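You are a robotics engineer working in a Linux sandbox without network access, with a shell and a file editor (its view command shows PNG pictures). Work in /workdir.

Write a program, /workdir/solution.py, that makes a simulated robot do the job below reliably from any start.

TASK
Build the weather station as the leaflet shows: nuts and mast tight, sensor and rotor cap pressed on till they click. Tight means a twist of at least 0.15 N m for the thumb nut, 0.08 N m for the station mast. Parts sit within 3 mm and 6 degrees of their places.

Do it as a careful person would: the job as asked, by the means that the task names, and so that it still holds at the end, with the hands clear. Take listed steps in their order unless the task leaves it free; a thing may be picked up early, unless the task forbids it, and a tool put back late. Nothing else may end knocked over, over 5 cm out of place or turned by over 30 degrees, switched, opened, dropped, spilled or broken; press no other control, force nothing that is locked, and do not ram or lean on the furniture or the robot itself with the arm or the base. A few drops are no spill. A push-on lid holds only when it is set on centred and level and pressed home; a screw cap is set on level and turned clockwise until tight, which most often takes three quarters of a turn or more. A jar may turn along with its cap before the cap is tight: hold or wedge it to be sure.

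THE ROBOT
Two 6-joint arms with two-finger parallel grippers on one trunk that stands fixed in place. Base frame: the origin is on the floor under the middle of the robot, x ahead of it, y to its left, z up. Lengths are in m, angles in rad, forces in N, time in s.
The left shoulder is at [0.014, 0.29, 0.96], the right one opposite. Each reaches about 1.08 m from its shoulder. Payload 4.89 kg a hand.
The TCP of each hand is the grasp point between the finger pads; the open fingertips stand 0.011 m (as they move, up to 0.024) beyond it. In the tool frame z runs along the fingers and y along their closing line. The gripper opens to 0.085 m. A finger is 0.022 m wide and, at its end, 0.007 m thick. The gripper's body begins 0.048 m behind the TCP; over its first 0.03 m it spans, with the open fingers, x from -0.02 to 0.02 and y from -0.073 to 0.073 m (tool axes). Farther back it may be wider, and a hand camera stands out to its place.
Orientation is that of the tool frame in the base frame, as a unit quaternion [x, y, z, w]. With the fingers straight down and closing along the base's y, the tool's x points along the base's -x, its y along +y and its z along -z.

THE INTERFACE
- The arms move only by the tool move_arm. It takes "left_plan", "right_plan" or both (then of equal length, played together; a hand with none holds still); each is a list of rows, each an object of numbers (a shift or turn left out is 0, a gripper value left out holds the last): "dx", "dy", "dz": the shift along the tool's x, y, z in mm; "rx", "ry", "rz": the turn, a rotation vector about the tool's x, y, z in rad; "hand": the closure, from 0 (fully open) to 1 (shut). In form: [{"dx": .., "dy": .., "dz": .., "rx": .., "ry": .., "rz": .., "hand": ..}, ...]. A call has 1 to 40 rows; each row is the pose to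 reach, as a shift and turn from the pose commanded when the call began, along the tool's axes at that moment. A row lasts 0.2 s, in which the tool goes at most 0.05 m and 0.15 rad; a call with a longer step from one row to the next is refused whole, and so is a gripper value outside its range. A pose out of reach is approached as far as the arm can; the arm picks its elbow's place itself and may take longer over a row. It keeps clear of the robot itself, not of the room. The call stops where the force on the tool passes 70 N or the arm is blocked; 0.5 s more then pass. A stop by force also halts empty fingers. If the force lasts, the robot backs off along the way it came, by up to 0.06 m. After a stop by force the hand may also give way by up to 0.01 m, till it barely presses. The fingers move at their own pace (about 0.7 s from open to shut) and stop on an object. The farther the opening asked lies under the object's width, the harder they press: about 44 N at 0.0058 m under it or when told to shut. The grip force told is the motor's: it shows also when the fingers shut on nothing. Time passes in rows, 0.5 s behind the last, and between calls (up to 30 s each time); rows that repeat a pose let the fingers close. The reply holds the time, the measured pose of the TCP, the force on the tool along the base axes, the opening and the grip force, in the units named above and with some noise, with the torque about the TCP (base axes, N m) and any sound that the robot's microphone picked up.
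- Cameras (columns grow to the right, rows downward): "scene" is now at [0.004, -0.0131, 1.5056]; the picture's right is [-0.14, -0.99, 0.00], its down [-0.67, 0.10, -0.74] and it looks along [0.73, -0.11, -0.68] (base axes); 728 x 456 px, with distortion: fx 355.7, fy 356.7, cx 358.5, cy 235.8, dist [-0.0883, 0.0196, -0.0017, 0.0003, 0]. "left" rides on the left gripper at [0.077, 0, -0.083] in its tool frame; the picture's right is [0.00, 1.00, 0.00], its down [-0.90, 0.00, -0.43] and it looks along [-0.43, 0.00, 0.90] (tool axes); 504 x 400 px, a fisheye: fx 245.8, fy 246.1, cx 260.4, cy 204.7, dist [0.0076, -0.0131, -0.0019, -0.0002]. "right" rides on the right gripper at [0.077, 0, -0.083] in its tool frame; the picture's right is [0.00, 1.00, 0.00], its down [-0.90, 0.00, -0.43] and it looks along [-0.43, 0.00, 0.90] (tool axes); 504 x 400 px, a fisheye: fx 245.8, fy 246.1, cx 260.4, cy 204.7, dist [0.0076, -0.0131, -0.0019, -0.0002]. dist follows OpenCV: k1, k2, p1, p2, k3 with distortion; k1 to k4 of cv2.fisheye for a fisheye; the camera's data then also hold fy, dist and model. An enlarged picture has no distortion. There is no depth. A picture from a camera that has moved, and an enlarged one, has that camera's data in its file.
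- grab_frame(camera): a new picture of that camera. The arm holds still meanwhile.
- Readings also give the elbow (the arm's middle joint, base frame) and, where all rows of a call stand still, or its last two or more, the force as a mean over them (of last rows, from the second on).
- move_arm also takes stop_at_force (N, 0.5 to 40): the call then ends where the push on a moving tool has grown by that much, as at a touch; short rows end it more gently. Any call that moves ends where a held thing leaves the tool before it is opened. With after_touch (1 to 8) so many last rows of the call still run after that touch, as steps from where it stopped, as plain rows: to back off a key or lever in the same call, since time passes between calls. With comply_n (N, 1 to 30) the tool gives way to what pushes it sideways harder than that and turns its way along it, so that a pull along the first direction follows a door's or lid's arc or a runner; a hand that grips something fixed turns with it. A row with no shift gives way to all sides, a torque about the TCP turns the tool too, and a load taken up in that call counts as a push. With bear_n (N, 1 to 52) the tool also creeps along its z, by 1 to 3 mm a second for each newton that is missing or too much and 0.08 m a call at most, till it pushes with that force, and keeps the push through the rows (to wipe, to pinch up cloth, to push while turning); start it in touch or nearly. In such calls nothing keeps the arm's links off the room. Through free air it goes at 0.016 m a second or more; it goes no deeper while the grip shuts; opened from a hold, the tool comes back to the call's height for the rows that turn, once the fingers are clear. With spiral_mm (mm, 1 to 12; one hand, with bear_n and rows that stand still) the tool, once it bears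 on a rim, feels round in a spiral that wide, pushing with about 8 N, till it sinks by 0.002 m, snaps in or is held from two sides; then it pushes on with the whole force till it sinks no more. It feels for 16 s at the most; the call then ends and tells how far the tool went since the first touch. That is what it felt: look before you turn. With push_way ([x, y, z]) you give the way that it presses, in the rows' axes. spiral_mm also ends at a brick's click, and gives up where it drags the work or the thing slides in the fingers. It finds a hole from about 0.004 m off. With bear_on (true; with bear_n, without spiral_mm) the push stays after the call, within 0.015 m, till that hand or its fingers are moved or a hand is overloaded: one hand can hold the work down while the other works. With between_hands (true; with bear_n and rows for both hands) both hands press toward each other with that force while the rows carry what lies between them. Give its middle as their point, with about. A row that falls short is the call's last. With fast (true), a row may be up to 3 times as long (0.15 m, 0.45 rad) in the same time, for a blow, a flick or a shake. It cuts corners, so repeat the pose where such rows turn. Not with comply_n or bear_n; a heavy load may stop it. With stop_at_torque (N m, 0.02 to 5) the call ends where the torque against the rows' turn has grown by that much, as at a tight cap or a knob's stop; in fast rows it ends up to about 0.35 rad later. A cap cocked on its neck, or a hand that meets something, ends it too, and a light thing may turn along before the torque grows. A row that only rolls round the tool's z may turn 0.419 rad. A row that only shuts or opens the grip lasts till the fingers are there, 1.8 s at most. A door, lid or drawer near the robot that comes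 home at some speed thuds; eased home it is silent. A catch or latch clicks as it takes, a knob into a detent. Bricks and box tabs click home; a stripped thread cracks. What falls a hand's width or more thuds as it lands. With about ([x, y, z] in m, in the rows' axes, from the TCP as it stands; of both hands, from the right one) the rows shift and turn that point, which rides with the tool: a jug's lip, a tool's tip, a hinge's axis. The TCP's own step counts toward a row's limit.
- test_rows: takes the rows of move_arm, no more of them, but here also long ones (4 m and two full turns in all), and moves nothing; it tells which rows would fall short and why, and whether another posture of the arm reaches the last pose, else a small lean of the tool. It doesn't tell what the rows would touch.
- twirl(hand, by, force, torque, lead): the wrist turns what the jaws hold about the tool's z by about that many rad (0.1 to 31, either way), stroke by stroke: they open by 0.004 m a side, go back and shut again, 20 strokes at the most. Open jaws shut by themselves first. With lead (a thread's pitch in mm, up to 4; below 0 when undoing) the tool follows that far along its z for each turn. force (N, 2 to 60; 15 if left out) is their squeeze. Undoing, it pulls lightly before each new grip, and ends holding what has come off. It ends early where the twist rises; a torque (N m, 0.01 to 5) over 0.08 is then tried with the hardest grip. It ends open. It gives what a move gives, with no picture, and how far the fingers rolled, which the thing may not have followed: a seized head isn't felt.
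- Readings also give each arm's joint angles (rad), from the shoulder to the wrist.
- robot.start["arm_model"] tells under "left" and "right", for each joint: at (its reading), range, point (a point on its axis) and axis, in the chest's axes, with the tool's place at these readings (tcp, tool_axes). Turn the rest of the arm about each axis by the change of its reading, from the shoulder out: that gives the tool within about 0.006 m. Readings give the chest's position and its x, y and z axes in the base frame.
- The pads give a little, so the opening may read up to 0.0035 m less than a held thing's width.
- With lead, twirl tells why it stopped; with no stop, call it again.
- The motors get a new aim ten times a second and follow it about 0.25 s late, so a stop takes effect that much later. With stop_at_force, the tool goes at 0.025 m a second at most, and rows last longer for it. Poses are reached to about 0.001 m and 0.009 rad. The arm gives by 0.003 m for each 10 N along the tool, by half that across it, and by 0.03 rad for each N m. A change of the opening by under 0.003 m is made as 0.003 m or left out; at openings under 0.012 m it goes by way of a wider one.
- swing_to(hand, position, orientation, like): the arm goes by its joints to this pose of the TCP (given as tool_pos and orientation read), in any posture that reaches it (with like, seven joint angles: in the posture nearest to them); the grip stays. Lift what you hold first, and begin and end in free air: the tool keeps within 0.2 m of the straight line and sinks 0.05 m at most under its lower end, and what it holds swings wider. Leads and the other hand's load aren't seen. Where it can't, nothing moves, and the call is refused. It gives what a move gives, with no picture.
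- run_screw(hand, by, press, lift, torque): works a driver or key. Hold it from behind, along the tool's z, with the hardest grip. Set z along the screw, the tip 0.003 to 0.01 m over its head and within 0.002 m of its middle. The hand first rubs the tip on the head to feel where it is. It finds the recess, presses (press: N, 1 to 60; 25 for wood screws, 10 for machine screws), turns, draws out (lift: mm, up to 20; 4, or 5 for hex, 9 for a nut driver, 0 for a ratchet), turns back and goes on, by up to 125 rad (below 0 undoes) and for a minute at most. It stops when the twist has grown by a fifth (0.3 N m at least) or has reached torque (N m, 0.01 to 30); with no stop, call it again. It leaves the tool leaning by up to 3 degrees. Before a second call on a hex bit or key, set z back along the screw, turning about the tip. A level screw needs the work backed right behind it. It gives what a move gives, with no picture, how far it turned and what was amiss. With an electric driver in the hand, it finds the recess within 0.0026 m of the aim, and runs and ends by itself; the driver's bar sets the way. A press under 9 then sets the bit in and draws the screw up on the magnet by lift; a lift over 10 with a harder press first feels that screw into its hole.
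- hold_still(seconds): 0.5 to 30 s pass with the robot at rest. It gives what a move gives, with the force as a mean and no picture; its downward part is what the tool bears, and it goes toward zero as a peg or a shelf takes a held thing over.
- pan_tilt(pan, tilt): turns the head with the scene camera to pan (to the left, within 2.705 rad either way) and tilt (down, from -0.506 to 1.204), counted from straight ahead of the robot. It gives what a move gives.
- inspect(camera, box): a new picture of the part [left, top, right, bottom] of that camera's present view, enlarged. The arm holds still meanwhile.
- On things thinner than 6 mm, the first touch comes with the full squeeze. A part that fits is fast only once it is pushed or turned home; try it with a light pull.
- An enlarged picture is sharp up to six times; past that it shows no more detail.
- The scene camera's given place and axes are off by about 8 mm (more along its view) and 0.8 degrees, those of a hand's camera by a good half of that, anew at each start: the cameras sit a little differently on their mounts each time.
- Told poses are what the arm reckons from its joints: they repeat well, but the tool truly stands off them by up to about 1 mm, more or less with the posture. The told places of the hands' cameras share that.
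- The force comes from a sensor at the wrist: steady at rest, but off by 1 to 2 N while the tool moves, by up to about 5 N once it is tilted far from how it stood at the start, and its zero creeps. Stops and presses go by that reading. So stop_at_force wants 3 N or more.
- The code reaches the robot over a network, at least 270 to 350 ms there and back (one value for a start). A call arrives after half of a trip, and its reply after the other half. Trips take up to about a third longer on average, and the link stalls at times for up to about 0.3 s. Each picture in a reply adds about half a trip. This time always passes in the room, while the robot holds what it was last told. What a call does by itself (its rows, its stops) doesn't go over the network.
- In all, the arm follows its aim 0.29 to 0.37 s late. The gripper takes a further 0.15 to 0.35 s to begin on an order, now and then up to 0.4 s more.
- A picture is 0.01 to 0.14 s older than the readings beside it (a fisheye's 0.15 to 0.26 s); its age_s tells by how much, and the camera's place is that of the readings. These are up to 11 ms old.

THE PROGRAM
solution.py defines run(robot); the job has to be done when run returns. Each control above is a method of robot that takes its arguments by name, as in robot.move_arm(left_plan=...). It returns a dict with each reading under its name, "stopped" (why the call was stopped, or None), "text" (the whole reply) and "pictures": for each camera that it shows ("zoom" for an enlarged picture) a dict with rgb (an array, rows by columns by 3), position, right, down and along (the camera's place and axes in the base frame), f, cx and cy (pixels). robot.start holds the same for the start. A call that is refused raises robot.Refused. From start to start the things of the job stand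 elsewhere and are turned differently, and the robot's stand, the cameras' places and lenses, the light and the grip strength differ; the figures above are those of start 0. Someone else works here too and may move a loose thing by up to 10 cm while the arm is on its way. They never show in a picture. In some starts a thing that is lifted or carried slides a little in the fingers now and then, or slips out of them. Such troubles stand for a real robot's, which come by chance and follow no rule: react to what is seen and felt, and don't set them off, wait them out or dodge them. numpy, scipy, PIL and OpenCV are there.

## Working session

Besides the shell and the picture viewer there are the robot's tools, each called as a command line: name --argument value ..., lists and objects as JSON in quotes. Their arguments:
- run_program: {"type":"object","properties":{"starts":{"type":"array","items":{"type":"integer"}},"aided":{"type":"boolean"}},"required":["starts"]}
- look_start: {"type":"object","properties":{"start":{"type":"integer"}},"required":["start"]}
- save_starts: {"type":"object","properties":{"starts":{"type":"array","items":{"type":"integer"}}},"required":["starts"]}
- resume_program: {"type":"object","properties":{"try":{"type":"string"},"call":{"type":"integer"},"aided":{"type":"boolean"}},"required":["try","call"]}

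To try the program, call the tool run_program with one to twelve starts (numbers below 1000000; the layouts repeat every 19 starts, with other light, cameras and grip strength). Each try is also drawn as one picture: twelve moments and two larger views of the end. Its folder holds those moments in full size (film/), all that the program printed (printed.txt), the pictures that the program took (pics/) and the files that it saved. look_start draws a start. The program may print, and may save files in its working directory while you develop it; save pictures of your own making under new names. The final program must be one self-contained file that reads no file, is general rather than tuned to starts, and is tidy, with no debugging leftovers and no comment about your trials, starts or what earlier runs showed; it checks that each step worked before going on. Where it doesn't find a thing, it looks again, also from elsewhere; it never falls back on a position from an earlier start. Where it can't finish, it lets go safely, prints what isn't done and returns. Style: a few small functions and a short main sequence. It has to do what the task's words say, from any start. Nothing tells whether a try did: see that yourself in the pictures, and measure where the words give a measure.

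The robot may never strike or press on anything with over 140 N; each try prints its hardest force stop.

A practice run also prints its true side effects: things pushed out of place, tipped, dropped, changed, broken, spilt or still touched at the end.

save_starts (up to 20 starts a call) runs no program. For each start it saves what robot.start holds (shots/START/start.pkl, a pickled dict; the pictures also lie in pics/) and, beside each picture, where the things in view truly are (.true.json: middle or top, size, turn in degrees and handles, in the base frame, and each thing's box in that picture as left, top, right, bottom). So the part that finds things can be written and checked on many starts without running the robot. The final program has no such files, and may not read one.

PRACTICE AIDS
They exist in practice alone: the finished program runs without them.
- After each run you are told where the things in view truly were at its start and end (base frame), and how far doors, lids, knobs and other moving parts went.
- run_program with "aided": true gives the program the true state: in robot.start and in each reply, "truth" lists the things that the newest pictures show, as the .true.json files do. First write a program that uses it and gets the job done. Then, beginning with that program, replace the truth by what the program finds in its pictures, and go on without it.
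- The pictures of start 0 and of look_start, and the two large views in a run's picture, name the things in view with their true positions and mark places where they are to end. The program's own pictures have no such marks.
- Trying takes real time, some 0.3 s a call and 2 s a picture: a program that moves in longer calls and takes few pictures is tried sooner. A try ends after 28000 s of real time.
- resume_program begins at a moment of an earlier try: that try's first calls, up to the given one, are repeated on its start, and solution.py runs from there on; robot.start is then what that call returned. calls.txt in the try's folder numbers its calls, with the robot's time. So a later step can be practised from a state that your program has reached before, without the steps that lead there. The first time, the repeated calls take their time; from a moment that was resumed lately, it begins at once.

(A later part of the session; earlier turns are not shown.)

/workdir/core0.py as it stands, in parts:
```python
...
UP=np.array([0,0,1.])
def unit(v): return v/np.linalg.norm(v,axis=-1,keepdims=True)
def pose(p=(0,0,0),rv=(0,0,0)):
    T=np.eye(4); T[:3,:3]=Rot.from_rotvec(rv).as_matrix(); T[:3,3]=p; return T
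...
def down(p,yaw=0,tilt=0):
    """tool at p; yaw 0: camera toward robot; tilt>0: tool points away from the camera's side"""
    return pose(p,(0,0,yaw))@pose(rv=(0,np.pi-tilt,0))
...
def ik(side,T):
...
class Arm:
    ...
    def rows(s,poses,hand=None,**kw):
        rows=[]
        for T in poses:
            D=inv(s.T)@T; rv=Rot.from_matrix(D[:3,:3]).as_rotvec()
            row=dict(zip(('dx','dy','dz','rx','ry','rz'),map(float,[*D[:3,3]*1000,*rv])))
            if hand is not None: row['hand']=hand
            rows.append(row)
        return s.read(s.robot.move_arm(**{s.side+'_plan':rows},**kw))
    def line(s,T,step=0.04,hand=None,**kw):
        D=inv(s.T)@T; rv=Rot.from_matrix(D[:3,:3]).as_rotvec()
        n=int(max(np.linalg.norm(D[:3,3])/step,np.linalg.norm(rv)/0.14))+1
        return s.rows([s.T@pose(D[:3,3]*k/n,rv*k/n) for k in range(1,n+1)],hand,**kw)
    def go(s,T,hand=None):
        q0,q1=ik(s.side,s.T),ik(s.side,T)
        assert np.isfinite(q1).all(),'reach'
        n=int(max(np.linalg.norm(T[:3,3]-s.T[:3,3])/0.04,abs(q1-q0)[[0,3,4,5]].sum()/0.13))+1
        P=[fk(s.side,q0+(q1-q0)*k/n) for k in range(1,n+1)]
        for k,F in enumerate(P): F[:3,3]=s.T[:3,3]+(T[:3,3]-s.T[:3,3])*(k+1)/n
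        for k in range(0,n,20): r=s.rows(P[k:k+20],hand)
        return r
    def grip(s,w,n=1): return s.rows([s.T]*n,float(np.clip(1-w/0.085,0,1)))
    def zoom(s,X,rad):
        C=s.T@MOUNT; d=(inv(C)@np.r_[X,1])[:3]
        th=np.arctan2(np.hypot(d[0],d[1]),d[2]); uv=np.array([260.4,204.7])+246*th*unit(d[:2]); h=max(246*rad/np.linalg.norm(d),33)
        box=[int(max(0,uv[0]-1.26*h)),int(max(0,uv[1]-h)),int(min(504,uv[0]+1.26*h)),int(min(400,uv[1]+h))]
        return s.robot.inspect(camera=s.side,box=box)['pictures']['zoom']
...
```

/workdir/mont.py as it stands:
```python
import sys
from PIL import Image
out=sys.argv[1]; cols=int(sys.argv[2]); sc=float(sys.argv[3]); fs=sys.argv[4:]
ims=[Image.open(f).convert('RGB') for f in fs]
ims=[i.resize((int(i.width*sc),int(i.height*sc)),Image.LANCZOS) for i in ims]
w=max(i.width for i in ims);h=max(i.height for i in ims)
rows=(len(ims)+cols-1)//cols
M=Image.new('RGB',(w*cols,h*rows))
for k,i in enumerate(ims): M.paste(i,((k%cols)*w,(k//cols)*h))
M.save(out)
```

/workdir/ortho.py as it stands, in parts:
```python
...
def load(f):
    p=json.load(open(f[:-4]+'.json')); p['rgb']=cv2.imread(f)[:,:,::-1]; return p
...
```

View /workdir/start0/pics/000_scene.png

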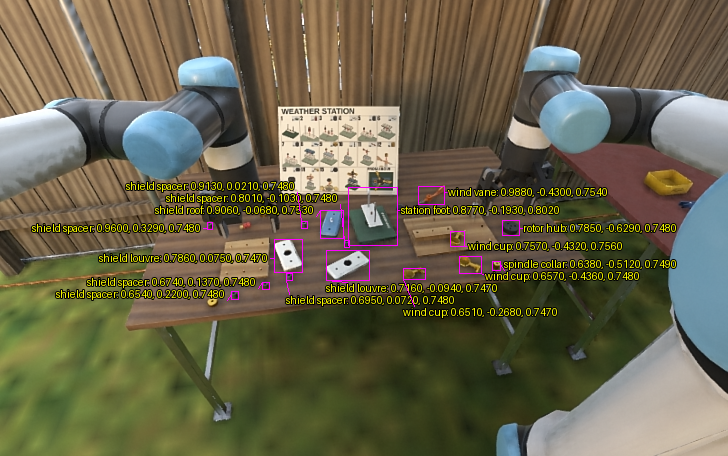

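```bash
cd /workdir && ls runs/006_start0/pics | head -80 && cat runs/006_start0/log.json | python3 -c "
import json,sys
for i,e in enumerate(json.load(sys.stdin)): print(i,e['name'],e['side'])" && cat runs/005_start0/truth.json | head -c 3000; cat ortho.py; cat shapefit.py; cat calib0.py
```

```text
000_left.json
000_left.png
000_right.json
000_right.png
000_scene.json
000_scene.png
006_zoom.json
006_zoom.png
010_zoom.json
010_zoom.png
014_zoom.json
014_zoom.png
019_zoom.json
019_zoom.png
025_zoom.json
025_zoom.png
029_zoom.json
029_zoom.png
033_zoom.json
033_zoom.png
039_zoom.json
039_zoom.png
043_zoom.json
043_zoom.png
048_zoom.json
048_zoom.png
055_zoom.json
055_zoom.png
059_zoom.json
059_zoom.png
065_zoom.json
065_zoom.png
069_zoom.json
069_zoom.png
073_zoom.json
073_zoom.png
079_zoom.json
079_zoom.png
082_zoom.json
082_zoom.png
090_zoom.json
090_zoom.png
094_zoom.json
094_zoom.png
100_zoom.json
100_zoom.png
104_zoom.json
104_zoom.png
110_zoom.json
110_zoom.png
113_zoom.json
113_zoom.png
118_zoom.json
118_zoom.png
124_zoom.json
124_zoom.png
127_zoom.json
127_zoom.png
133_zoom.json
133_zoom.png
136_zoom.json
136_zoom.png
143_zoom.json
143_zoom.png
147_zoom.json
147_zoom.png
152_zoom.json
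152_zoom.png
156_zoom.json
156_zoom.png
160_zoom.json
160_zoom.png
0 foot right
1 foot right
2 foot right
3 foot right
4 roof right
5 roof right
6 roof right
7 louvre right
8 louvre right
9 louvre right
10 spacer right
11 spacer right
12 cup right
13 cup right
14 cup right
15 cup right
16 cup right
17 collar right
18 collar right
19 hub right
20 hub right
21 mast right
22 mast right
23 mast right
24 cap right
25 cap right
26 vane right
27 vane right
28 nut left
29 nut left
30 sensor left
31 sensor left
32 sensor left
[{"name": "station foot", "centre": [0.877, -0.193, 0.802], "size": [0.16, 0.12, 0.125], "yaw": 4.0, "tilt": 0, "foot_top_z": [0.74, 0.865]}, {"name": "shield louvre", "centre": [0.716, -0.094, 0.747], "size": [0.12, 0.054, 0.014], "yaw": -63.0, "tilt": 0, "foot_top_z": [0.74, 0.754]}, {"name": "shield louvre", "centre": [0.786, 0.075, 0.747], "size": [0.12, 0.054, 0.014], "yaw": -165.0, "tilt": 0, "foot_top_z": [0.74, 0.754]}, {"name": "shield roof", "centre": [0.906, -0.068, 0.753], "size": [0.12, 0.054, 0.026], "yaw": 163.0, "tilt": 0, "foot_top_z": [0.74, 0.766]}, {"name": "shield spacer", "centre": [0.654, 0.22, 0.748], "size": [0.015, 0.015, 0.016], "yaw": -5.0, "tilt": 0, "foot_top_z": [0.74, 0.756]}, {"name": "shield spacer", "centre": [0.674, 0.137, 0.748], "size": [0.015, 0.015, 0.016], "yaw": -108.0, "tilt": 0, "foot_top_z": [0.74, 0.756]}, {"name": "shield spacer", "centre": [0.695, 0.072, 0.748], "size": [0.015, 0.015, 0.016], "yaw": 75.0, "tilt": 0, "foot_top_z": [0.74, 0.756]}, {"name": "shield spacer", "centre": [0.96, 0.329, 0.748], "size": [0.015, 0.015, 0.016], "yaw": -37.0, "tilt": 0, "foot_top_z": [0.74, 0.756]}, {"name": "shield spacer", "centre": [0.801, -0.103, 0.748], "size": [0.015, 0.015, 0.016], "yaw": 88.0, "tilt": 0, "foot_top_z":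 [0.74, 0.756]}, {"name": "shield spacer", "centre": [0.913, 0.021, 0.748], "size": [0.015, 0.015, 0.016], "yaw": -134.0, "tilt": 0, "foot_top_z": [0.74, 0.756]}, {"name": "wind vane", "centre": [0.988, -0.43, 0.754], "size": [0.128, 0.019, 0.028], "yaw": 120.0, "tilt": 0, "foot_top_z": [0.74, 0.768]}, {"name": "spindle collar", "centre": [0.638, -0.512, 0.749], "size": [0.018, 0.017, 0.018], "yaw": 122.0, "tilt": 0, "foot_top_z": [0.74, 0.758]}, {"name": "rotor hub", "centre": [0.785, -0.629, 0.748], "size": [0.05, 0.05, 0.016], "yaw": 140.0, "tilt": 0, "foot_top_z": [0.74, 0.756]}, {"name": "wind cup", "centre": [0.657, -0.436, 0.748], "size": [0.063, 0.02, 0.033], "yaw": 53.0, "tilt": 76, "foot_top_z": [0.729, 0.766]}, {"name": "wind cup", "centre": [0.757, -0.432, 0.756], "size": [0.063, 0.02, 0.033], "yaw": 144.0, "tilt": 76, "foot_top_z": [0.737, 0.774]}, {"name": "wind cup", "centre": [0.651, -0.268, 0.747], "size": [0.063, 0.02, 0.033], "yaw": 112.0, "tilt": 90, "foot_top_z": [0.732, 0.763]}]import json,glob,sys,numpy as np,cv2
def load(f):
    p=json.load(open(f[:-4]+'.json')); p['rgb']=cv2.imread(f)[:,:,::-1]; return p
def rundir(s): return f'runs/004_start{s}' if 1<=s<=9 else f'runs/005_start{s}'
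def mosaic(s,scale=0.75):
    ps=[load(f) for f in sorted(glob.glob(rundir(s)+'/pics/*zoom.png'))]
    f=1850*scale
    ext=np.array([[(-p['cx'])/p['f'],(-p['cy'])/p['f'],(p['rgb'].shape[1]-p['cx'])/p['f'],(p['rgb'].shape[0]-p['cy'])/p['f']] for p in ps])
    x0,y0=ext[:,:2].min(0);x1,y1=ext[:,2:].max(0)
    M=np.zeros((int((y1-y0)*f),int((x1-x0)*f),3),np.uint8)
    for p in ps:
        k=f/p['f']
        A=np.array([[k,0,-p['cx']*k-x0*f],[0,k,-p['cy']*k-y0*f]])
        cv2.warpAffine(p['rgb'].copy(),A,M.shape[1::-1],M,borderMode=cv2.BORDER_TRANSPARENT)
    return M
if __name__=='__main__':
    for s in range(19):
        M=mosaic(s,0.85); h=M.shape[0]
        M=M[int(h*0.12):int(h*0.93)].copy()
        cv2.putText(M,str(s),(10,40),0,1.4,(255,255,0),3)
        cv2.imwrite(f'tmp/m{s}.png',M[:,:,::-1])
from calib0 import *
from scipy.spatial import cKDTree
E0=np.load('tmp/E0.npy')
def resid(views,sh,T,obs,E=None):
    r=[]
    for V,(uv,n,w) in zip(views,obs):
        C=V.C if E is None else V.C@E
        i=sh.seen(apply(inv(T),C[:3,3])); X=apply(T,sh.P[i]); p=V.project(X,C); m=unit(V.project(X+sh.D[i]@T[:3,:3].T*1e-4,C)-p)[:,::-1]*[1,-1]
        f=lambda n:np.c_[n[:,0]**2-n[:,1]**2,2*n[:,0]*n[:,1]]*6
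        j=cKDTree(np.c_[p,f(m)]).query(np.c_[uv,f(n)])[1]
        r.append(((p[j]-uv)*m[j]).sum(1)*np.sign((m[j]*n).sum(1))*np.sqrt(w))
    return np.concatenate(r)
def run(name,views,T,free,dof,d=None,reaches=(12,8,6,4,3,3),cal=False,sd=3.):
    d=dict(d or M[name][0]); mk=M[name][1]; E=np.eye(4)
    for reach in reaches:
        sh=mk(d); obs=[edges(V,sh,T,reach)[1:4] for V in views]
        def f(x):
            dd=dict(d); 
            for k,v in zip(free,x): dd[k]+=v
            y=np.zeros(6); y[dof]=x[len(free):len(free)+len(dof)]
            TT=pose(y[:3]/1000)@T; TT[:3,:3]=pose(rv=y[3:]/30)[:3,:3]@T[:3,:3]
            EE=pose(x[-6:-3]/1000,x[-3:]/200) if cal else None
            return dd,TT,EE
        def res(x):
            dd,TT,EE=f(x); return resid(views,sh if not x[:len(free)].any() else mk(dd),TT,obs,EE)
        n=len(free)+len(dof)+6*cal; r0=res(np.zeros(n)); J=np.array([(res(np.eye(n)[k]*.05)-r0)/.05 for k in range(n)]).T; J=np.clip(J,-15,15); x=np.zeros(n)
        for it in range(8):
            w=1/(1+((r0+J@x)/(reach/5))**2); x=-np.linalg.solve(J.T@(w[:,None]*J)+np.eye(n)*sd,J.T@(w*r0))
        d,T,EE=f(x)
        if cal:
            E=E@EE
            for V in views: V.C=V.C@EE
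    print(name,{k:round(float(v),2) for k,v in d.items()},np.round(T[:3,3]*1000,1),np.round(Rot.from_matrix(T[:3,:3]).as_euler('ZYX',degrees=True),1),'med res',np.round(np.median(abs(r0)),2))
    sh=mk(d)
    return d,T,[draw(V,sh,T) for V in views],E
def sheet(ims,f,cols=4):
    ims=ims+[ims[0]*0]*(-len(ims)%cols); cv2.imwrite(f,np.vstack([np.hstack(ims[k:k+cols]) for k in range(0,len(ims),cols)])[:,:,::-1])
def P(x,y,z,yaw=0,pitch=0,roll=0):
    T=pose(np.array([x,y,z])/1000); T[:3,:3]=Rot.from_euler('ZYX',[yaw,pitch,roll],degrees=True).as_matrix(); return T
if __name__=='__main__':
    vs=lambda n,E=E0:[View(p,E) for p in pics[n]]
    ims=[]
    M['foot'][0].update(rx=37.5,dz=48,pz=57,dl=110)
    for n in('louvre','roof'): M[n][0].update(hx=37.5)
    d,T,im,E=run('foot',vs('foot'),P(876.6,-193,740,4.2),list(M['foot'][0]),[0,1,5]); ims+=im
    d,T,im,E=run('louvre',vs('louvre'),P(715.8,-93.8,740,-63.3),list(M['louvre'][0]),[0,1,5]); ims+=im[:2]
    d,T,im,E=run('roof',vs('roof'),P(905.8,-67.6,740,163.7),list(M['roof'][0]),[0,1,5]); ims+=im[:2]
    for n,T in(('spacer',P(801.6,-102.3,740)),('collar',P(638.3,-511.3,740)),('cap',P(945.5,-304,740)),('mast',P(859.5,-530,748)),('hub',P(785.1,-629.1,740,20))):
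        if n=='mast': M[n][0].update(h=51,sz=120)
        d,T,im,E=run(n,vs(n),T,list(M[n][0]),[0,1,5] if n=='hub' else[0,1],reaches=(20,12,8,6,4,3,3)); ims+=im[1:2]
    d,T,im,E=run('vane',vs('vane')[:1]*2+vs('vane')[1:],P(981,-418,740,120),list(M['vane'][0]),[0,1,5]); ims+=im[1:]
    sheet(ims,'tmp/a.png')
from models import *
from ortho import load
import pickle,sys
log=json.load(open('runs/006_start0/log.json')); Z=sorted(glob.glob('runs/006_start0/pics/*zoom.png'))
pics={}
for l,f in zip(log,Z): pics.setdefault(l['name'],[]).append(load(f))
def tri(name,obs,E=np.eye(4)):
    # obs: (index in name's pics, x, y in montage tile coords at 0.95 scale)
    A=np.zeros((3,3));b=np.zeros(3)
    for k,u,v in obs:
        V=View(pics[name][k],E); d=V.ray((u/0.9484,v/0.9484)); Q=np.eye(3)-np.outer(d,d); A+=Q;b+=Q@V.C[:3,3]
    return np.linalg.solve(A,b)
if __name__=='__main__':
    tracks=[('foot',[(0,233,233),(1,714-478,231),(2,1188-956,231),(3,1667-1434,231)]),
    ('roof',[(0,315,651-478),(1,809-478,709-478),(2,1196-956,620-478)]),('roof',[(0,156,757-478),(1,604-478,705-478),(2,1178-956,775-478)]),
    ('louvre',[(0,1759-1434,670-478),(1,302,1249-956),(2,718-478,1126-956)]),('louvre',[(0,1578-1434,752-478),(1,151,1126-956),(2,699-478,1247-956)]),
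    ('collar',[(0,695-478,719-478),(1,1170-956,741-478)]),('hub',[(0,1654-1434,703-478),(1,218,1203-956)]),('spacer',[(0,1177-956,1191-956),(1,1654-1434,1202-956)]),
    ('cup',[(0,289,201),(1,771-478,244),(2,1182-956,283),(3,1659-1434,194),(4,158,698-478)]),
    ('mast',[(0,720-478,1303-956),(1,1178-956,1302-956),(2,1690-1434,1294-956)])]
    def res(x):
        E=pose(x[:3],x[3:]); r=[]
        for n,o in tracks:
            X=tri(n,o,E)
            for k,u,v in o: V=View(pics[n][k],E); r+=list((V.project(X)-np.array([u,v])/0.9484)/V.f*200)
        return np.r_[r,x[:3]/0.004*.2,x[3:]/.007*.2]
    s=least_squares(res,np.zeros(6),x_scale=.001,diff_step=None,loss='soft_l1',f_scale=.3); print(s.x,np.round(s.fun,1)); E=pose(s.x[:3],s.x[3:]); np.save('tmp/E0.npy',E)
    for n,o in tracks: print(n,np.round(tri(n,o,E)*1000,1))
    print('deck corners',[np.round(tri('foot',o,E)*1000,1) for o in ([(0,197,154),(1,636-478,232),(2,1268-956,222)],[(0,196,154),(1,772-478,172),(2,1111-956,229)])])
    print('rod tips',[np.round(tri('foot',o,E)*1000,1) for o in ([(0,238,340),(1,652-478,308),(2,1253-956,301),(3,1646-1434,342)],[(0,228,221),(1,777-478,257),(2,1120-956,265),(3,1696-1434,305)])])
    print('mast shoulder',np.round(tri('mast',[(0,720-478,1182-956),(1,1181-956,1186-956),(2,1686-1434,1179-956)],E)*1000,1))
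    print('vane',np.round(tri('vane',[(0,1218-956,222),(1,1698-1434,239)],E)*1000,1),np.round(tri('vane',[(0,1332-956,156),(1,1816-1434,227)],E)*1000,1))
    print('cap',np.round(tri('cap',[(0,189,265),(1,638-478,235)],E)*1000,1))
    print('cup pegend',np.round(tri('cup',[(0,88,203),(1,576-478,157),(2,1253-956,118),(3,1598-1434,291)],E)*1000,1))
    print('nut',np.round(tri('nut',[(0,238,730-478),(1,757-478,728-478)])*1000,1))
    print('sensor',np.round(tri('sensor',[(0,1310-956,673-478),(1,1703-1434,656-478)])*1000,1),np.round(tri('sensor',[(0,1110-956,725-478),(2,180,1148-956)])*1000,1))
```

View /workdir/tmp/m0.png

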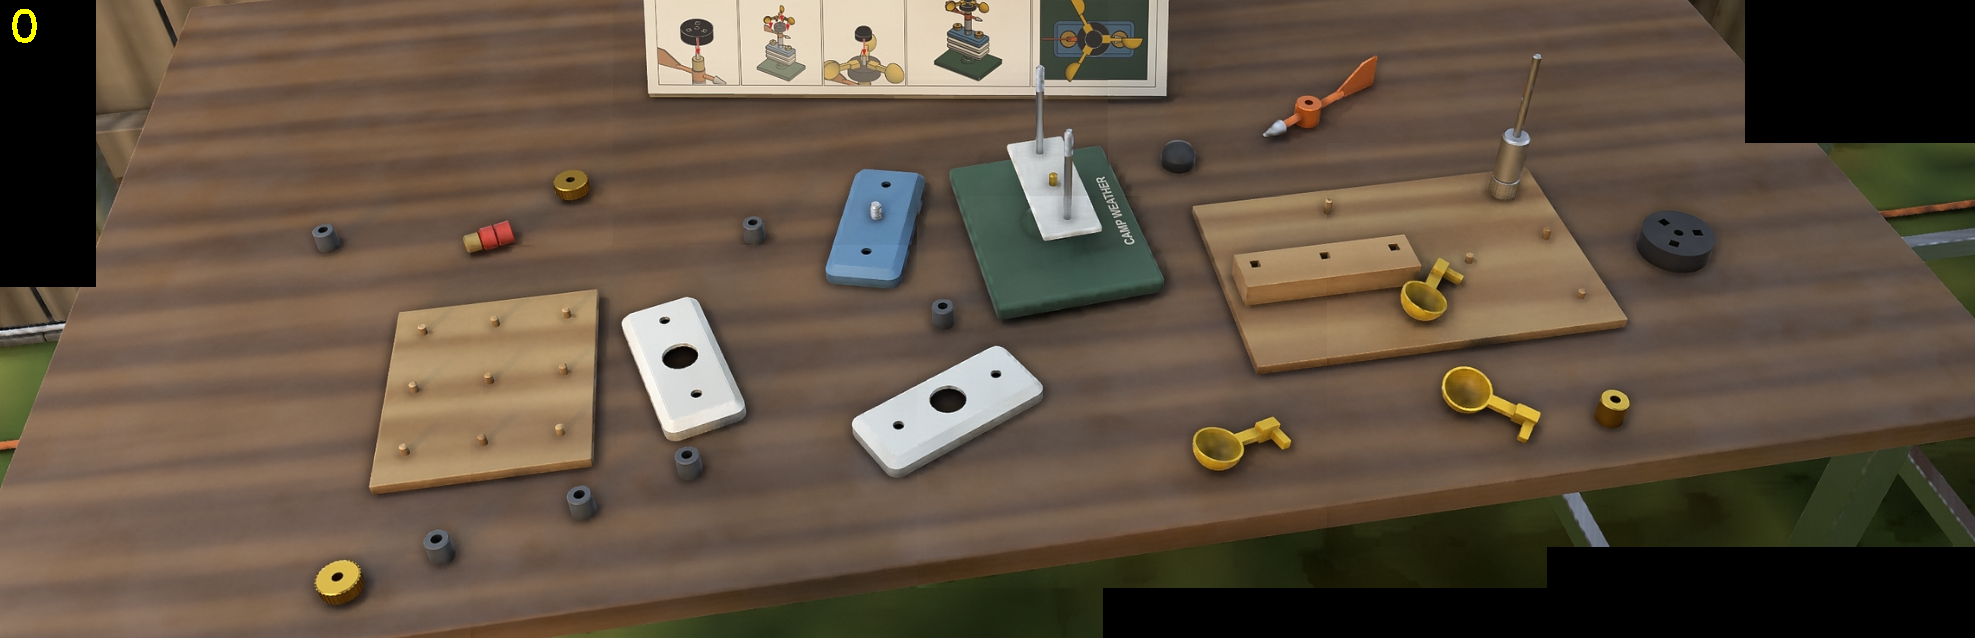

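```bash
cd /workdir && python3 calib0.py | tail -22; cat sf2.py; python3 sf2.py | tail; cat runs/007_start0/calls.txt | head -20; ls runs/007_start0 runs/007_start0/film
```

```text
 -0.1 -0.   0.   0.   0.   0.  -0.  -0.2  0.1 -0.1  0.3  0.2 -0.  -0.2
 -0.2  0.2 -0.1 -0.  -0.  -0.  -0.   0.  -0.1  0.1  0.2 -0.   0.   0.
 -0.  -0.  -0.1 -0.1 -0.   0.4 -0.  -0.1  0.  -0.3 -0.   0.1  0.1  0.5
  0.  -0.3 -0.  -0.2  0.1  0.1 -0.1 -0.2  0.2 -0.2]
foot [ 876.4 -193.2  796.6]
roof [869.6 -57.  754.2]
roof [942.  -78.2 754.2]
louvre [698.9 -60.2 753.6]
louvre [ 732.7 -127.4  754.3]
collar [ 638.3 -511.3  757.6]
hub [ 785.1 -629.1  755.4]
spacer [ 801.6 -102.3  755.6]
cup [ 646.  -253.9  754.8]
mast [ 859.8 -529.8  867.5]
deck corners [array([ 899.6, -200.1,  767.9]), array([ 825.4, -216.4,  785.8])]
rod tips [array([ 913.9, -189.9,  863.9]), array([ 839.6, -195.6,  863.2])]
mast shoulder [ 859.3 -530.1  799.3]
vane [ 981.1 -418.   758.1] [ 955.8 -375.2  750.1]
cap [ 945.5 -304.   747.7]
cup pegend [ 646.4 -299.   746.5]
nut [636.7 279.  756.5]
sensor [936.  231.9 753.9] [945.1 200.7 750.3]
from shapefit import *
vs=lambda n,E=E0:[View(p,E) for p in pics[n]]
ims=[]
b=np.array([646,-253.9,754.8]); a=np.radians(112);p=np.radians(13); x=np.array([np.cos(a)*np.cos(p),np.sin(a)*np.cos(p),np.sin(p)]); z=unit(np.cross(x,[0,0,1])); T=np.eye(4); T[:3,:3]=np.array([x,np.cross(z,x),z]).T
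T[:3,3]=(b-T[:3,:3]@[42,0,4])/1000
M['cup'][0].update(bx=42,R=15,Ri=13.4,b1=10,b0=-3.5,by=0,bw=5.5,bz=4,bh=8,a0=.5,a1=7.5,aw=2.5,pl=13,pw=2.8)
d,T,im,E=run('cup',vs('cup'),T,[],[0,1,2,3,4,5],reaches=(15,10)); 
d,T,im,E=run('cup',vs('cup'),T,list(M['cup'][0]),[0,1,2,3,4,5],reaches=(12,10,8,6,5,4,3,3,3),sd=1); ims+=im
M['nut'][0].update(r=13,h=10,c=1.2,hr=3.3)
for k in range(2):
    d,T,im,E=run('nut',vs('nut',np.eye(4))[k:k+1],P(*[(636.7,279,746.5),(638,281,744)][k]),[],[0,1,2],reaches=(30,20,10,6))
    d,T,im,E=run('nut',vs('nut',np.eye(4))[k:k+1],T,list(M['nut'][0]),[0,1],reaches=(8,6,4,3)); ims+=im
sheet([i[60:440] for i in ims],'tmp/a.png')
cup {'pw': 2.8, 'pl': 13.0, 'b0': -3.5, 'b1': 10.0, 'bw': 5.5, 'bh': 8.0, 'aw': 2.5, 'a0': 0.5, 'a1': 7.5, 'bx': 42.0, 'by': 0.0, 'bz': 4.0, 'R': 15.0, 'Ri': 13.4} [ 658.  -293.4  746.1] [112.7 -11.8  90.3] med res 1.32
cup {'pw': 2.84, 'pl': 12.97, 'b0': -4.06, 'b1': 10.72, 'bw': 5.45, 'bh': 7.87, 'aw': 1.6, 'a0': 0.18, 'a1': 8.36, 'bx': 42.23, 'by': 1.94, 'bz': 4.67, 'R': 15.81, 'Ri': 14.14} [ 658.4 -293.9  746.5] [113.6 -10.   90.1] med res 0.74
nut {'r': 13.0, 'h': 10.0, 'c': 1.2, 'hr': 3.3} [636.  279.3 751.4] [0. 0. 0.] med res 1.07
nut {'r': 12.86, 'h': 10.51, 'c': 1.28, 'hr': 2.65} [636.  279.4 751.4] [0. 0. 0.] med res 0.63
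nut {'r': 13.0, 'h': 10.0, 'c': 1.2, 'hr': 3.3} [636.2 282.2 742.6] [0. 0. 0.] med res 1.03
nut {'r': 13.05, 'h': 9.73, 'c': 0.77, 'hr': 3.45} [635.8 282.2 742.6] [0. 0. 0.] med res 0.33
1 3.2 s move_arm
2 7.6 s move_arm
3 8.8 s move_arm
4 9.1 s inspect
5 11.0 s move_arm
6 11.4 s inspect
7 13.1 s move_arm
8 13.4 s inspect
9 14.0 s inspect
10 17.7 s move_arm
11 19.6 s move_arm
12 20.0 s inspect
13 20.5 s inspect
14 25.7 s move_arm
15 26.9 s move_arm
16 28.0 s move_arm
17 33.6 s move_arm
18 34.8 s move_arm
19 36.0 s move_arm
20 37.5 s move_arm
runs/007_start0:
calls.txt
film
film.png
log.json
pics
printed.txt
solution.py

runs/007_start0/film:
00_0s.png
01_13s.png
02_26s.png
03_34s.png
04_44s.png
05_56s.png
06_67s.png
07_77s.png
08_89s.png
09_94s.png
10_106s.png
11_112s.png
```

```bash
cd /workdir && cat > explib.py <<'EOF'
D=np.radians
def obj(x,y,z,yaw=0): return pose(np.array([x,y,z])/1000,(0,0,D(yaw)))
def lift(T,h): return pose([0,0,h])@T
def ok(side,T):
    q=ik(side,T); return np.isfinite(q).all() and abs(q[5])<2.9
def exact(A,T):
    for k in range(2): A.line(T)
def pick(A,T,w,hi=0.08):
    A.go(lift(A.T,max(0,0.98-A.T[2,3]))) if A.T[2,3]<0.93 else None
    H=T.copy(); H[2,3]=max(0.93,T[2,3]+0.03); H[:3,3]+=unit(np.r_[-T[:2,3]+[0.06,0.42*(1 if A.side=='left' else -1)],0])*0.04
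    A.go(H,hand=1-w/0.085); A.go(lift(T,0.03)); exact(A,lift(T,0.02)); r=A.line(T,step=0.005,stop_at_force=6)
    if r['stopped']: print('pick stop',r['stopped'],A.T[:3,3]-T[:3,3])
    A.grip(0); print('held',A.width,A.force,np.round((A.T[:3,3]-T[:3,3])*1000,1)); A.line(lift(T,hi),step=0.02)
def put(A,T,over,w,force=6,open_=True):
    H=A.T.copy(); H[2,3]=max(T[2,3]+over+0.03,0.93); A.line(H)
    A.go(lift(T,over+0.03)); exact(A,lift(T,over+0.004))
    r=A.line(lift(T,-0.003),step=0.004,stop_at_force=force); print('put',r['stopped'],np.round((A.T[:3,3]-T[:3,3])*1000,1),A.force,sound(r))
    if open_: A.grip(w); A.line(lift(A.T,over+0.02),step=0.02)
    return r
def sound(r): return [l for l in r['text'].split('\n') if 'sound' in l.lower() or 'click' in l.lower()]
def both(A,O1,O2,z,yaws=(0,180)):
    for y in yaws:
        for y2 in (0,180):
            a=O1@down([0,0,z],D(y)); b=O2@down([0,0,z],D(y+y2))
            if ok(A.side,a) and ok(A.side,b) and abs(ik(A.side,a)[5])<1.9 and abs(ik(A.side,b)[5])<1.9: return a,b
    raise Exception('no grasp')
FOOT=obj(876.6,-193,740,4.2)
def on(x,z,yaw=0): return FOOT@obj(x,0,z,yaw)
def scene(robot,X,h=0.09):
    p=SC; d=np.array(X)-p['position']; u=np.array([d@p['right'],d@p['down']])/(d@p['along']); u=u*(1-0.0883*u@u)*p['f']+[p['cx'],p['cy']]; k=h*p['f']/np.linalg.norm(d)
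    robot.inspect(camera='scene',box=[int(u[0]-1.6*k),int(u[1]-k),int(u[0]+1.6*k),int(u[1]+k)])
SC=dict(position=[0.004, -0.0131, 1.5056],right=[-0.14, -0.99, 0.00],down=[-0.67, 0.10, -0.74],along=[0.73, -0.11, -0.68],f=356,cx=358.5,cy=235.8)
def held(A): A.zoom((A.T@[0,0,0.02,1])[:3],0.045)
EOF
cat > exp.py <<'EOF'
def run(robot):
    L,R=Arm(robot,'left'),Arm(robot,'right')
    # sensor: stand it up
    a=unit(np.array([936-945.1,231.9-200.7,0])); S=np.eye(4); S[:3,:3]=np.array([np.cross(np.cross(a,UP),a),np.cross(a,UP),a]).T; S[:3,3]=[.9445,.2015,.748]
    S[:3,1]=np.cross(S[:3,2],S[:3,0])
    # sensor frame: x up, z to brass end
    zt=np.array([-1,0,-1])/2**.5
    for sg in(1,-1):
        G=np.eye(4); y=np.array([0,sg,0]); G[:3,:3]=np.array([np.cross(y,zt),y,zt]).T; G[:3,3]=np.array([0.0175,0,0.017])-zt*0.0+np.array([0,0,0.005])
        print(sg,ik('left',S@G))
    y=np.array([0,-1,0]); G[:3,:3]=np.array([np.cross(y,zt),y,zt]).T
    if not ok('left',S@G): G=G@pose(rv=(0,0,np.pi))
    pick(L,S@G,0.03); held(L)
    best=[(abs(ik('left',obj(760,0,740,y)@G)[[4,5]]).sum(),y) for y in range(0,360,15) if ok('left',obj(760,0,740,y)@G) and (obj(760,0,740,y)@G)[0,2]>0.3]
    put(L,obj(760,0,740,min(best)[1])@G,0.02,0.03); scene(robot,[.76,0,.75])
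    # far spacers and nuts to the middle
    for (x,y,z),(x2,y2) in (((960,329,0.027),(640,0)),((913,21,0.027),(630,70))):
        yaw=np.arctan2(y-420,x-60); G=down([0,0,0.008],0,0.35)@pose([0,0,-0.016])
        pick(L,obj(x,y,740,np.degrees(yaw))@G,0.03); held(L); put(L,obj(x2,y2,740,-30)@G,0.01,0.03)
    L.go(down([0.55,0.45,1.05]))
    # sensor on pin
    a,b=both(R,obj(760,0,740,20),on(0,50),0.034,(0,))
    R.go(down([0.7,-0.1,1.0]))
    R.go(lift(a,0.06),hand=0.5); R.zoom([.76,0,.76],0.04)
    pick(R,a,0.045); held(R)
    r=put(R,b,0.06,0.03,force=6,open_=False); held(R)
    r=R.rows([R.T]*5,bear_n=30,spiral_mm=3); print(r['text']); held(R)
    print(np.round((R.T[:3,3]-b[:3,3])*1000,1))
EOF
cat core0.py explib.py exp.py > solution.py
```

```text
(no output)
```

run_program --starts '[0]'

```text
start 0: the program ran to its end; ended at 138 s after 71 calls; force stops 0; side effects: wx foot is still touched; picture: runs/008_start0/film.png
truly, at the start (base frame, m): station foot middle [0.877, -0.193, 0.802], turned 4.0 degrees; shield louvre middle [0.716, -0.094, 0.747], turned -63.0 degrees; shield louvre middle [0.786, 0.075, 0.747], turned -165.0 degrees; shield roof middle [0.906, -0.068, 0.753], turned 163.0 degrees; shield spacer middle [0.654, 0.22, 0.748], turned -5.0 degrees; shield spacer middle [0.674, 0.137, 0.748], turned -108.0 degrees; shield spacer middle [0.695, 0.072, 0.748], turned 75.0 degrees; shield spacer middle [0.96, 0.329, 0.748], turned -37.0 degrees; shield spacer middle [0.801, -0.103, 0.748], turned 88.0 degrees; shield spacer middle [0.913, 0.021, 0.748], turned -134.0 degrees; wind vane middle [0.988, -0.43, 0.754], turned 120.0 degrees; spindle collar middle [0.638, -0.512, 0.749], turned 122.0 degrees; rotor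 hub middle [0.785, -0.629, 0.748], turned 140.0 degrees; wind cup middle [0.657, -0.436, 0.748], turned 53.0 degrees; wind cup middle [0.757, -0.432, 0.756], turned 144.0 degrees; wind cup middle [0.651, -0.268, 0.747], turned 112.0 degrees
truly, at the end (base frame, m): station foot middle [0.877, -0.193, 0.802], turned 4.0 degrees; shield louvre middle [0.716, -0.094, 0.747], turned -63.0 degrees; shield louvre middle [0.786, 0.076, 0.747], turned -165.0 degrees; shield roof middle [0.906, -0.068, 0.753], turned 163.0 degrees; shield spacer middle [0.654, 0.22, 0.748], turned -5.0 degrees; shield spacer middle [0.674, 0.137, 0.748], turned -108.0 degrees; shield spacer middle [0.695, 0.072, 0.748], turned 75.0 degrees; shield spacer middle [0.64, 0.0, 0.748], turned -60.0 degrees; shield spacer middle [0.801, -0.103, 0.748], turned 88.0 degrees; shield spacer middle [0.823, 0.007, 0.747], turned -119.0 degrees; wind vane middle [0.988, -0.43, 0.754], turned 120.0 degrees; spindle collar middle [0.638, -0.512, 0.749], turned 122.0 degrees; rotor hub middle [0.785, -0.629, 0.748], turned 140.0 degrees; wind cup middle [0.657, -0.436, 0.748], turned 53.0 degrees; wind cup middle [0.757, -0.432, 0.756], turned 144.0 degrees; wind cup middle [0.651, -0.268, 0.747], turned 112.0 degrees
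1 [ 0.1220978   0.41031075  0.97205758  0.15962295 -0.7724374  -1.34407544]
-1 [ 0.1220978   0.41031075  0.97205758  0.15962295 -0.7724374   1.79751721]
held 0.0156 [-0.3  1.4  0.1] [-0.1  0.4  0. ]
put stopped in row 7 (left hand): the force on the tool changed by as much as was asked; the commanded pose now lies on the row's line, as far along as the tool got [0.  0.3 6.1] [1.  0.6 1.2] []
pick stop stopped in row 4 (left hand): the force on the tool changed by as much as was asked; the commanded pose now lies on the row's line, as far along as the tool got [-0.00034147  0.00014808  0.00307004]
held 0.0144 [1.  0.1 2. ] [-0.1  0.3  4. ]
put stopped in row 5 (left hand): the force on the tool changed by as much as was asked; the commanded pose now lies on the row's line, as far along as the tool got [ 0.6 -0.1  3.7] [0.  0.5 0.3] []
held 0.0141 [0.9 0.5 6. ] [-0.6  0.1  3.8]
put stopped in row 5 (left hand): the force on the tool changed by as much as was asked; the commanded pose now lies on the row's line, as far along as the tool got [-0.3  0.1  3.3] [0.5 0.3 0.2] []
held 0.016 [-0.3  0.8  0.1] [-0.5 -0.   0.1]
put None [-0.7  0.7 -1.1] [-2.2  0.1  3.6] []
t: 137.8
left_tool_pos: [0.5517, 0.449, 1.0515]
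left_orientation: [0.003, 1.0, 0.0, -0.001]
left_ft_force: [-0.2, 0.3, -0.6]
left_mean force: [-0.21, 0.31, -0.47]
left_wrist_torque: [-0.08, -0.03, 0.0]
left_width: 0.03
left_finger_force: 0.0
left_joint angles: [-0.333, -0.016, 0.0, 1.822, 1.805, 1.571, -0.34]
left_elbow: [0.0562, 0.4109, 1.3848]
right_tool_pos: [0.8756, -0.1905, 0.8229]
right_orientation: [-0.036, 0.999, -0.003, 0.0]
right_ft_force: [-4.1, -2.7, 8.0]
right_mean force: [-3.59, -2.5, 7.76]
right_wrist_torque: [-0.11, -0.02, -0.01]
right_width: 0.0
right_finger_force: 35.3
right_joint angles: [0.117, 1.025, 0.0, 0.848, 1.871, 1.576, 0.045]
right_elbow: [0.42, -0.3709, 1.1811]
right joints allow a turn about the tool's z of: [2.967, -2.967]
the right tool went since the first touch: [-0.0004, 0.0019, 0.0001]
chest position: [-0.0004, -0.0, 0.9601]
chest axes: [[1.0, 0.0, 0.0003], [0.0, 1.0, 0.0], [-0.0003, 0.0, 1.0]]
head pan, tilt: [-0.143, 0.742]
[-1.   2.5 -1.1]
```

```bash
cd /workdir && python3 mont.py tmp/a.png 4 0.9 runs/008_start0/pics/*zoom.png
```

```text
(no output)
```

View /workdir/tmp/a.png

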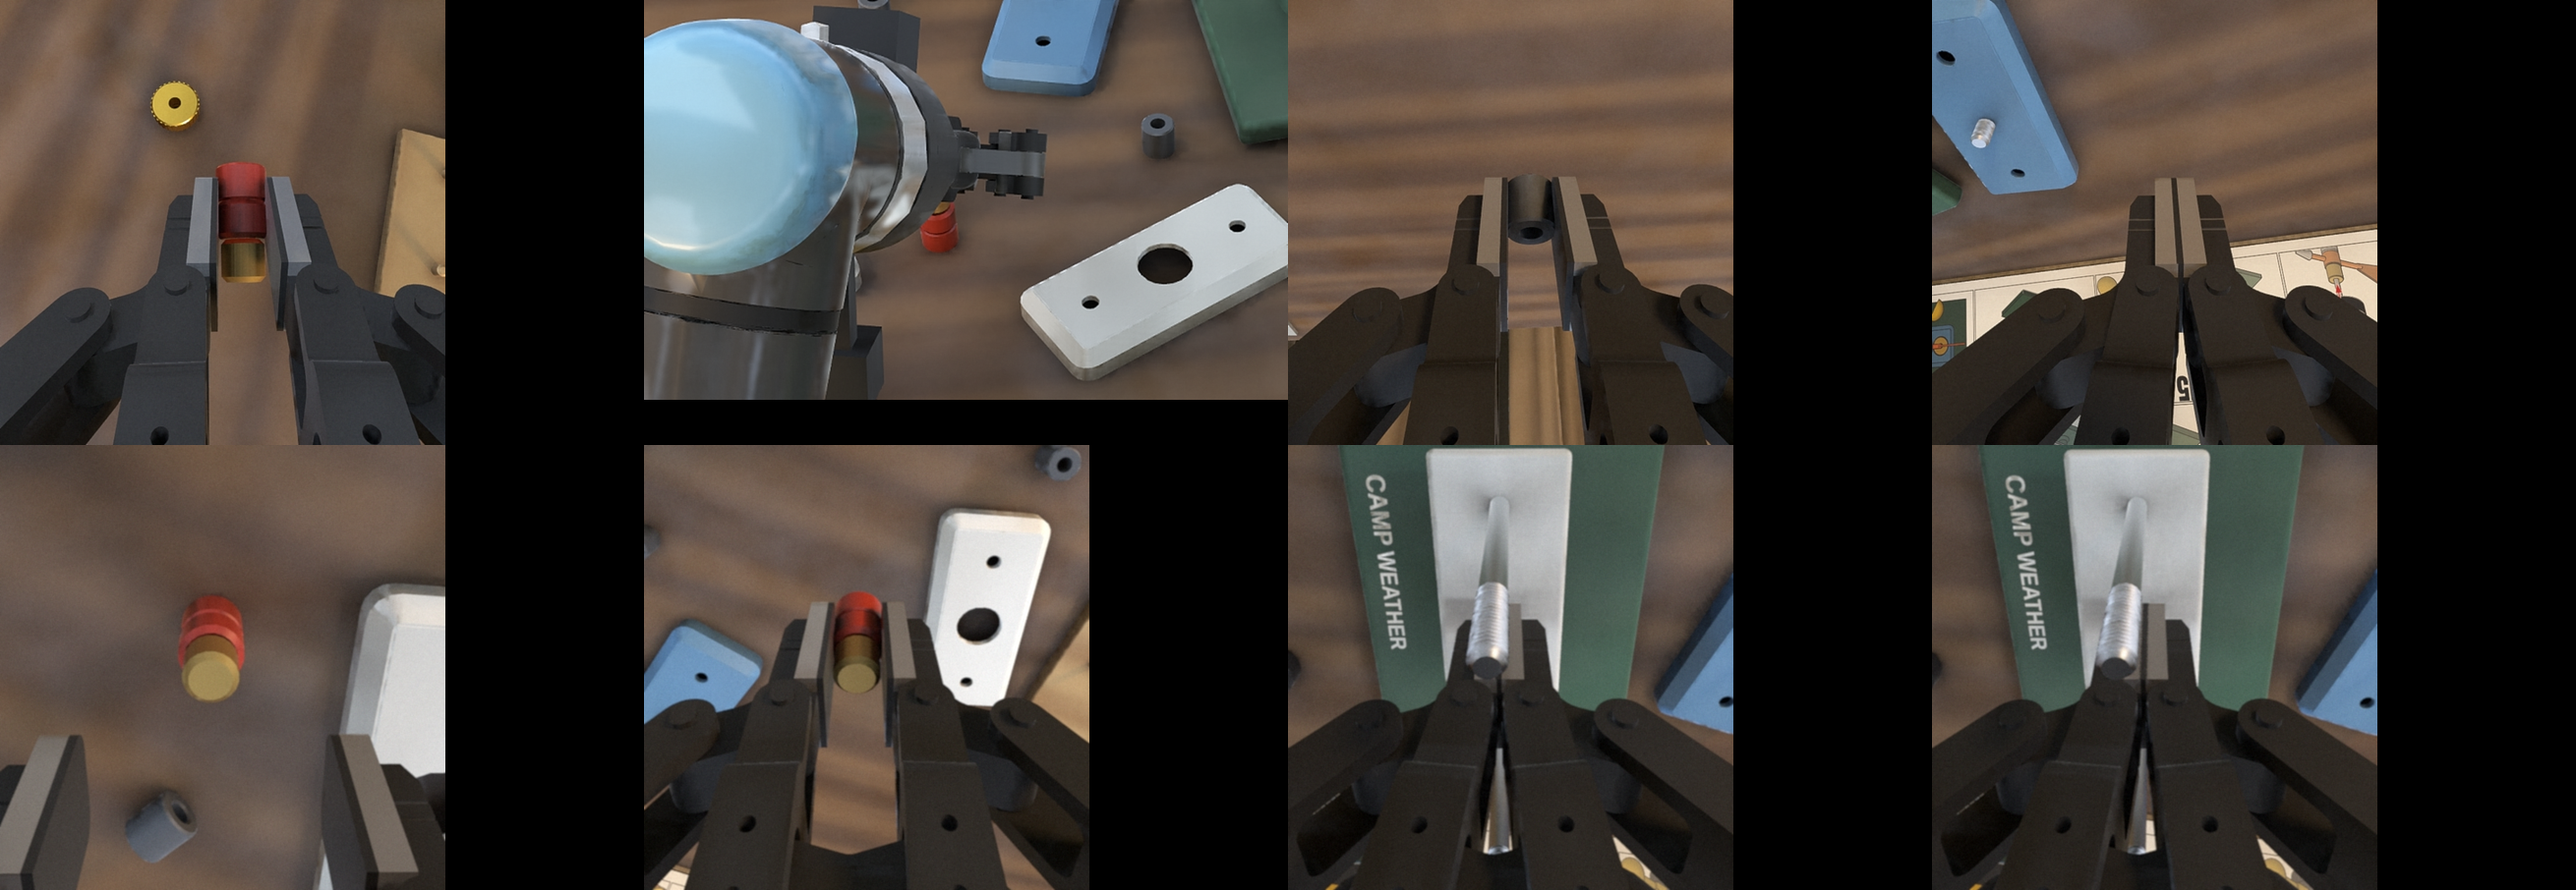

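View /workdir/runs/008_start0/film.png

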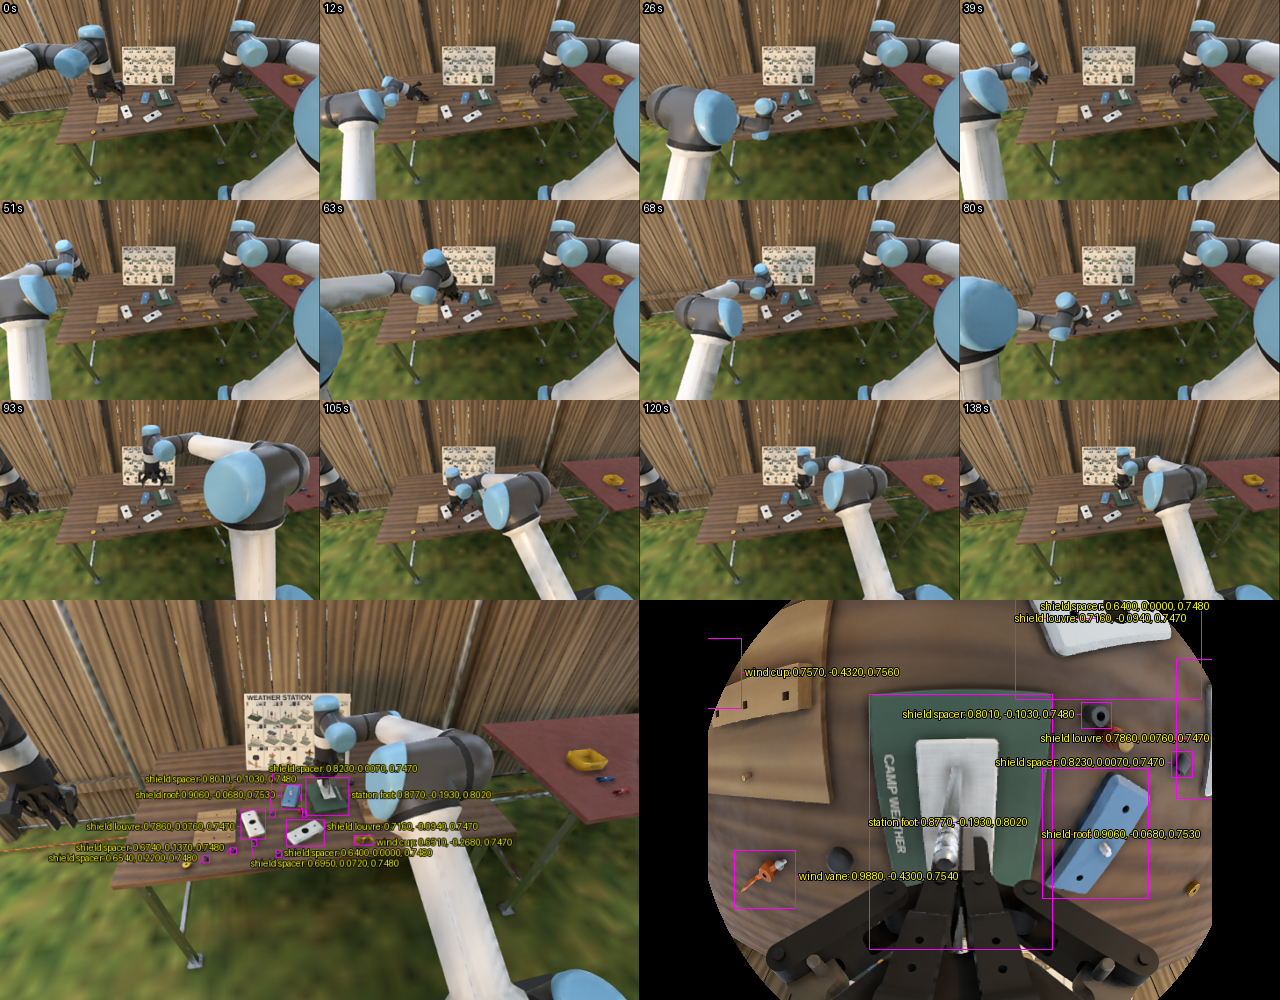

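```bash
cd /workdir && cat runs/008_start0/calls.txt | tr '\n' ';'; ls runs/008_start0/pics
```

```text
1 4.8 s move_arm;2 6.2 s move_arm;3 7.9 s move_arm;4 9.1 s move_arm;5 10.2 s move_arm;6 12.1 s move_arm;7 13.8 s move_arm;8 15.8 s move_arm;9 16.1 s inspect;10 17.9 s move_arm;11 22.8 s move_arm;12 25.6 s move_arm;13 26.7 s move_arm;14 27.9 s move_arm;15 30.2 s move_arm;16 31.8 s move_arm;17 33.4 s move_arm;18 33.7 s inspect;19 35.8 s move_arm;20 39.0 s move_arm;21 40.7 s move_arm;22 41.9 s move_arm;23 43.0 s move_arm;24 45.1 s move_arm;25 46.7 s move_arm;26 48.4 s move_arm;27 48.8 s inspect;28 50.5 s move_arm;29 54.0 s move_arm;30 55.1 s move_arm;31 56.3 s move_arm;32 58.3 s move_arm;33 59.8 s move_arm;34 61.2 s move_arm;35 63.1 s move_arm;36 65.5 s move_arm;37 67.2 s move_arm;38 68.4 s move_arm;39 69.6 s move_arm;40 71.3 s move_arm;41 73.5 s move_arm;42 75.4 s move_arm;43 75.8 s inspect;44 77.5 s move_arm;45 80.0 s move_arm;46 81.2 s move_arm;47 82.4 s move_arm;48 84.3 s move_arm;49 85.8 s move_arm;50 87.2 s move_arm;51 90.5 s move_arm;52 93.4 s move_arm;53 95.6 s move_arm;54 95.9 s inspect;55 97.9 s move_arm;56 99.2 s move_arm;57 101.1 s move_arm;58 102.3 s move_arm;59 103.4 s move_arm;60 105.4 s move_arm;61 107.5 s move_arm;62 109.3 s move_arm;63 109.6 s inspect;64 111.1 s move_arm;65 113.0 s move_arm;66 114.4 s move_arm;67 115.5 s move_arm;68 119.9 s move_arm;69 120.2 s inspect;70 137.8 s move_arm;71 138.1 s inspect;000_left.json
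000_left.png
000_right.json
000_right.png
000_scene.json
000_scene.png
011_zoom.json
011_zoom.png
023_zoom.json
023_zoom.png
034_zoom.json
034_zoom.png
055_zoom.json
055_zoom.png
069_zoom.json
069_zoom.png
080_zoom.json
080_zoom.png
088_zoom.json
088_zoom.png
091_zoom.json
091_zoom.png
```

```bash
cd /workdir && cat >> explib.py <<'EOF'
class Logged:
    def __init__(s,robot): s.r=robot; s.start=robot.start; s.Refused=robot.Refused; s.n=0
    def __getattr__(s,k):
        def f(**kw):
            r=getattr(s.r,k)(**kw); s.n+=1
            extra=[l for l in r['text'].split('\n') if not l.startswith(('t:','left_','right_','chest','head','left joints','right joints'))]
            if k!='inspect' and (extra or VERB): print(f"[{s.n} {k} t={r.get('t')}] w={r.get('left_width')},{r.get('right_width')} g={r.get('left_finger_force')},{r.get('right_finger_force')}",' | '.join(extra)[:400],[x for x in r if not x.startswith(('left','right','chest','head')) and x not in('t','text','pictures','stopped','truth')] or '')
            return r
        return f
VERB=True
EOF
cat > exp.py <<'EOF'
def run(robot):
    robot=Logged(robot)
    L,R=Arm(robot,'left'),Arm(robot,'right')
    a,b=both(R,obj(760,0,740,20),on(0,50),0.034,(0,))
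    R.line(lift(a,0.08),step=0.02)
    r=put(R,b,0.06,0.03,force=6,open_=False); held(R)
    r=R.rows([R.T]*5,bear_n=30,spiral_mm=3); print(r['text']); held(R)
    print(np.round((R.T[:3,3]-b[:3,3])*1000,1))
EOF
cat core0.py explib.py exp.py > solution.py
```

```text
(no output)
```

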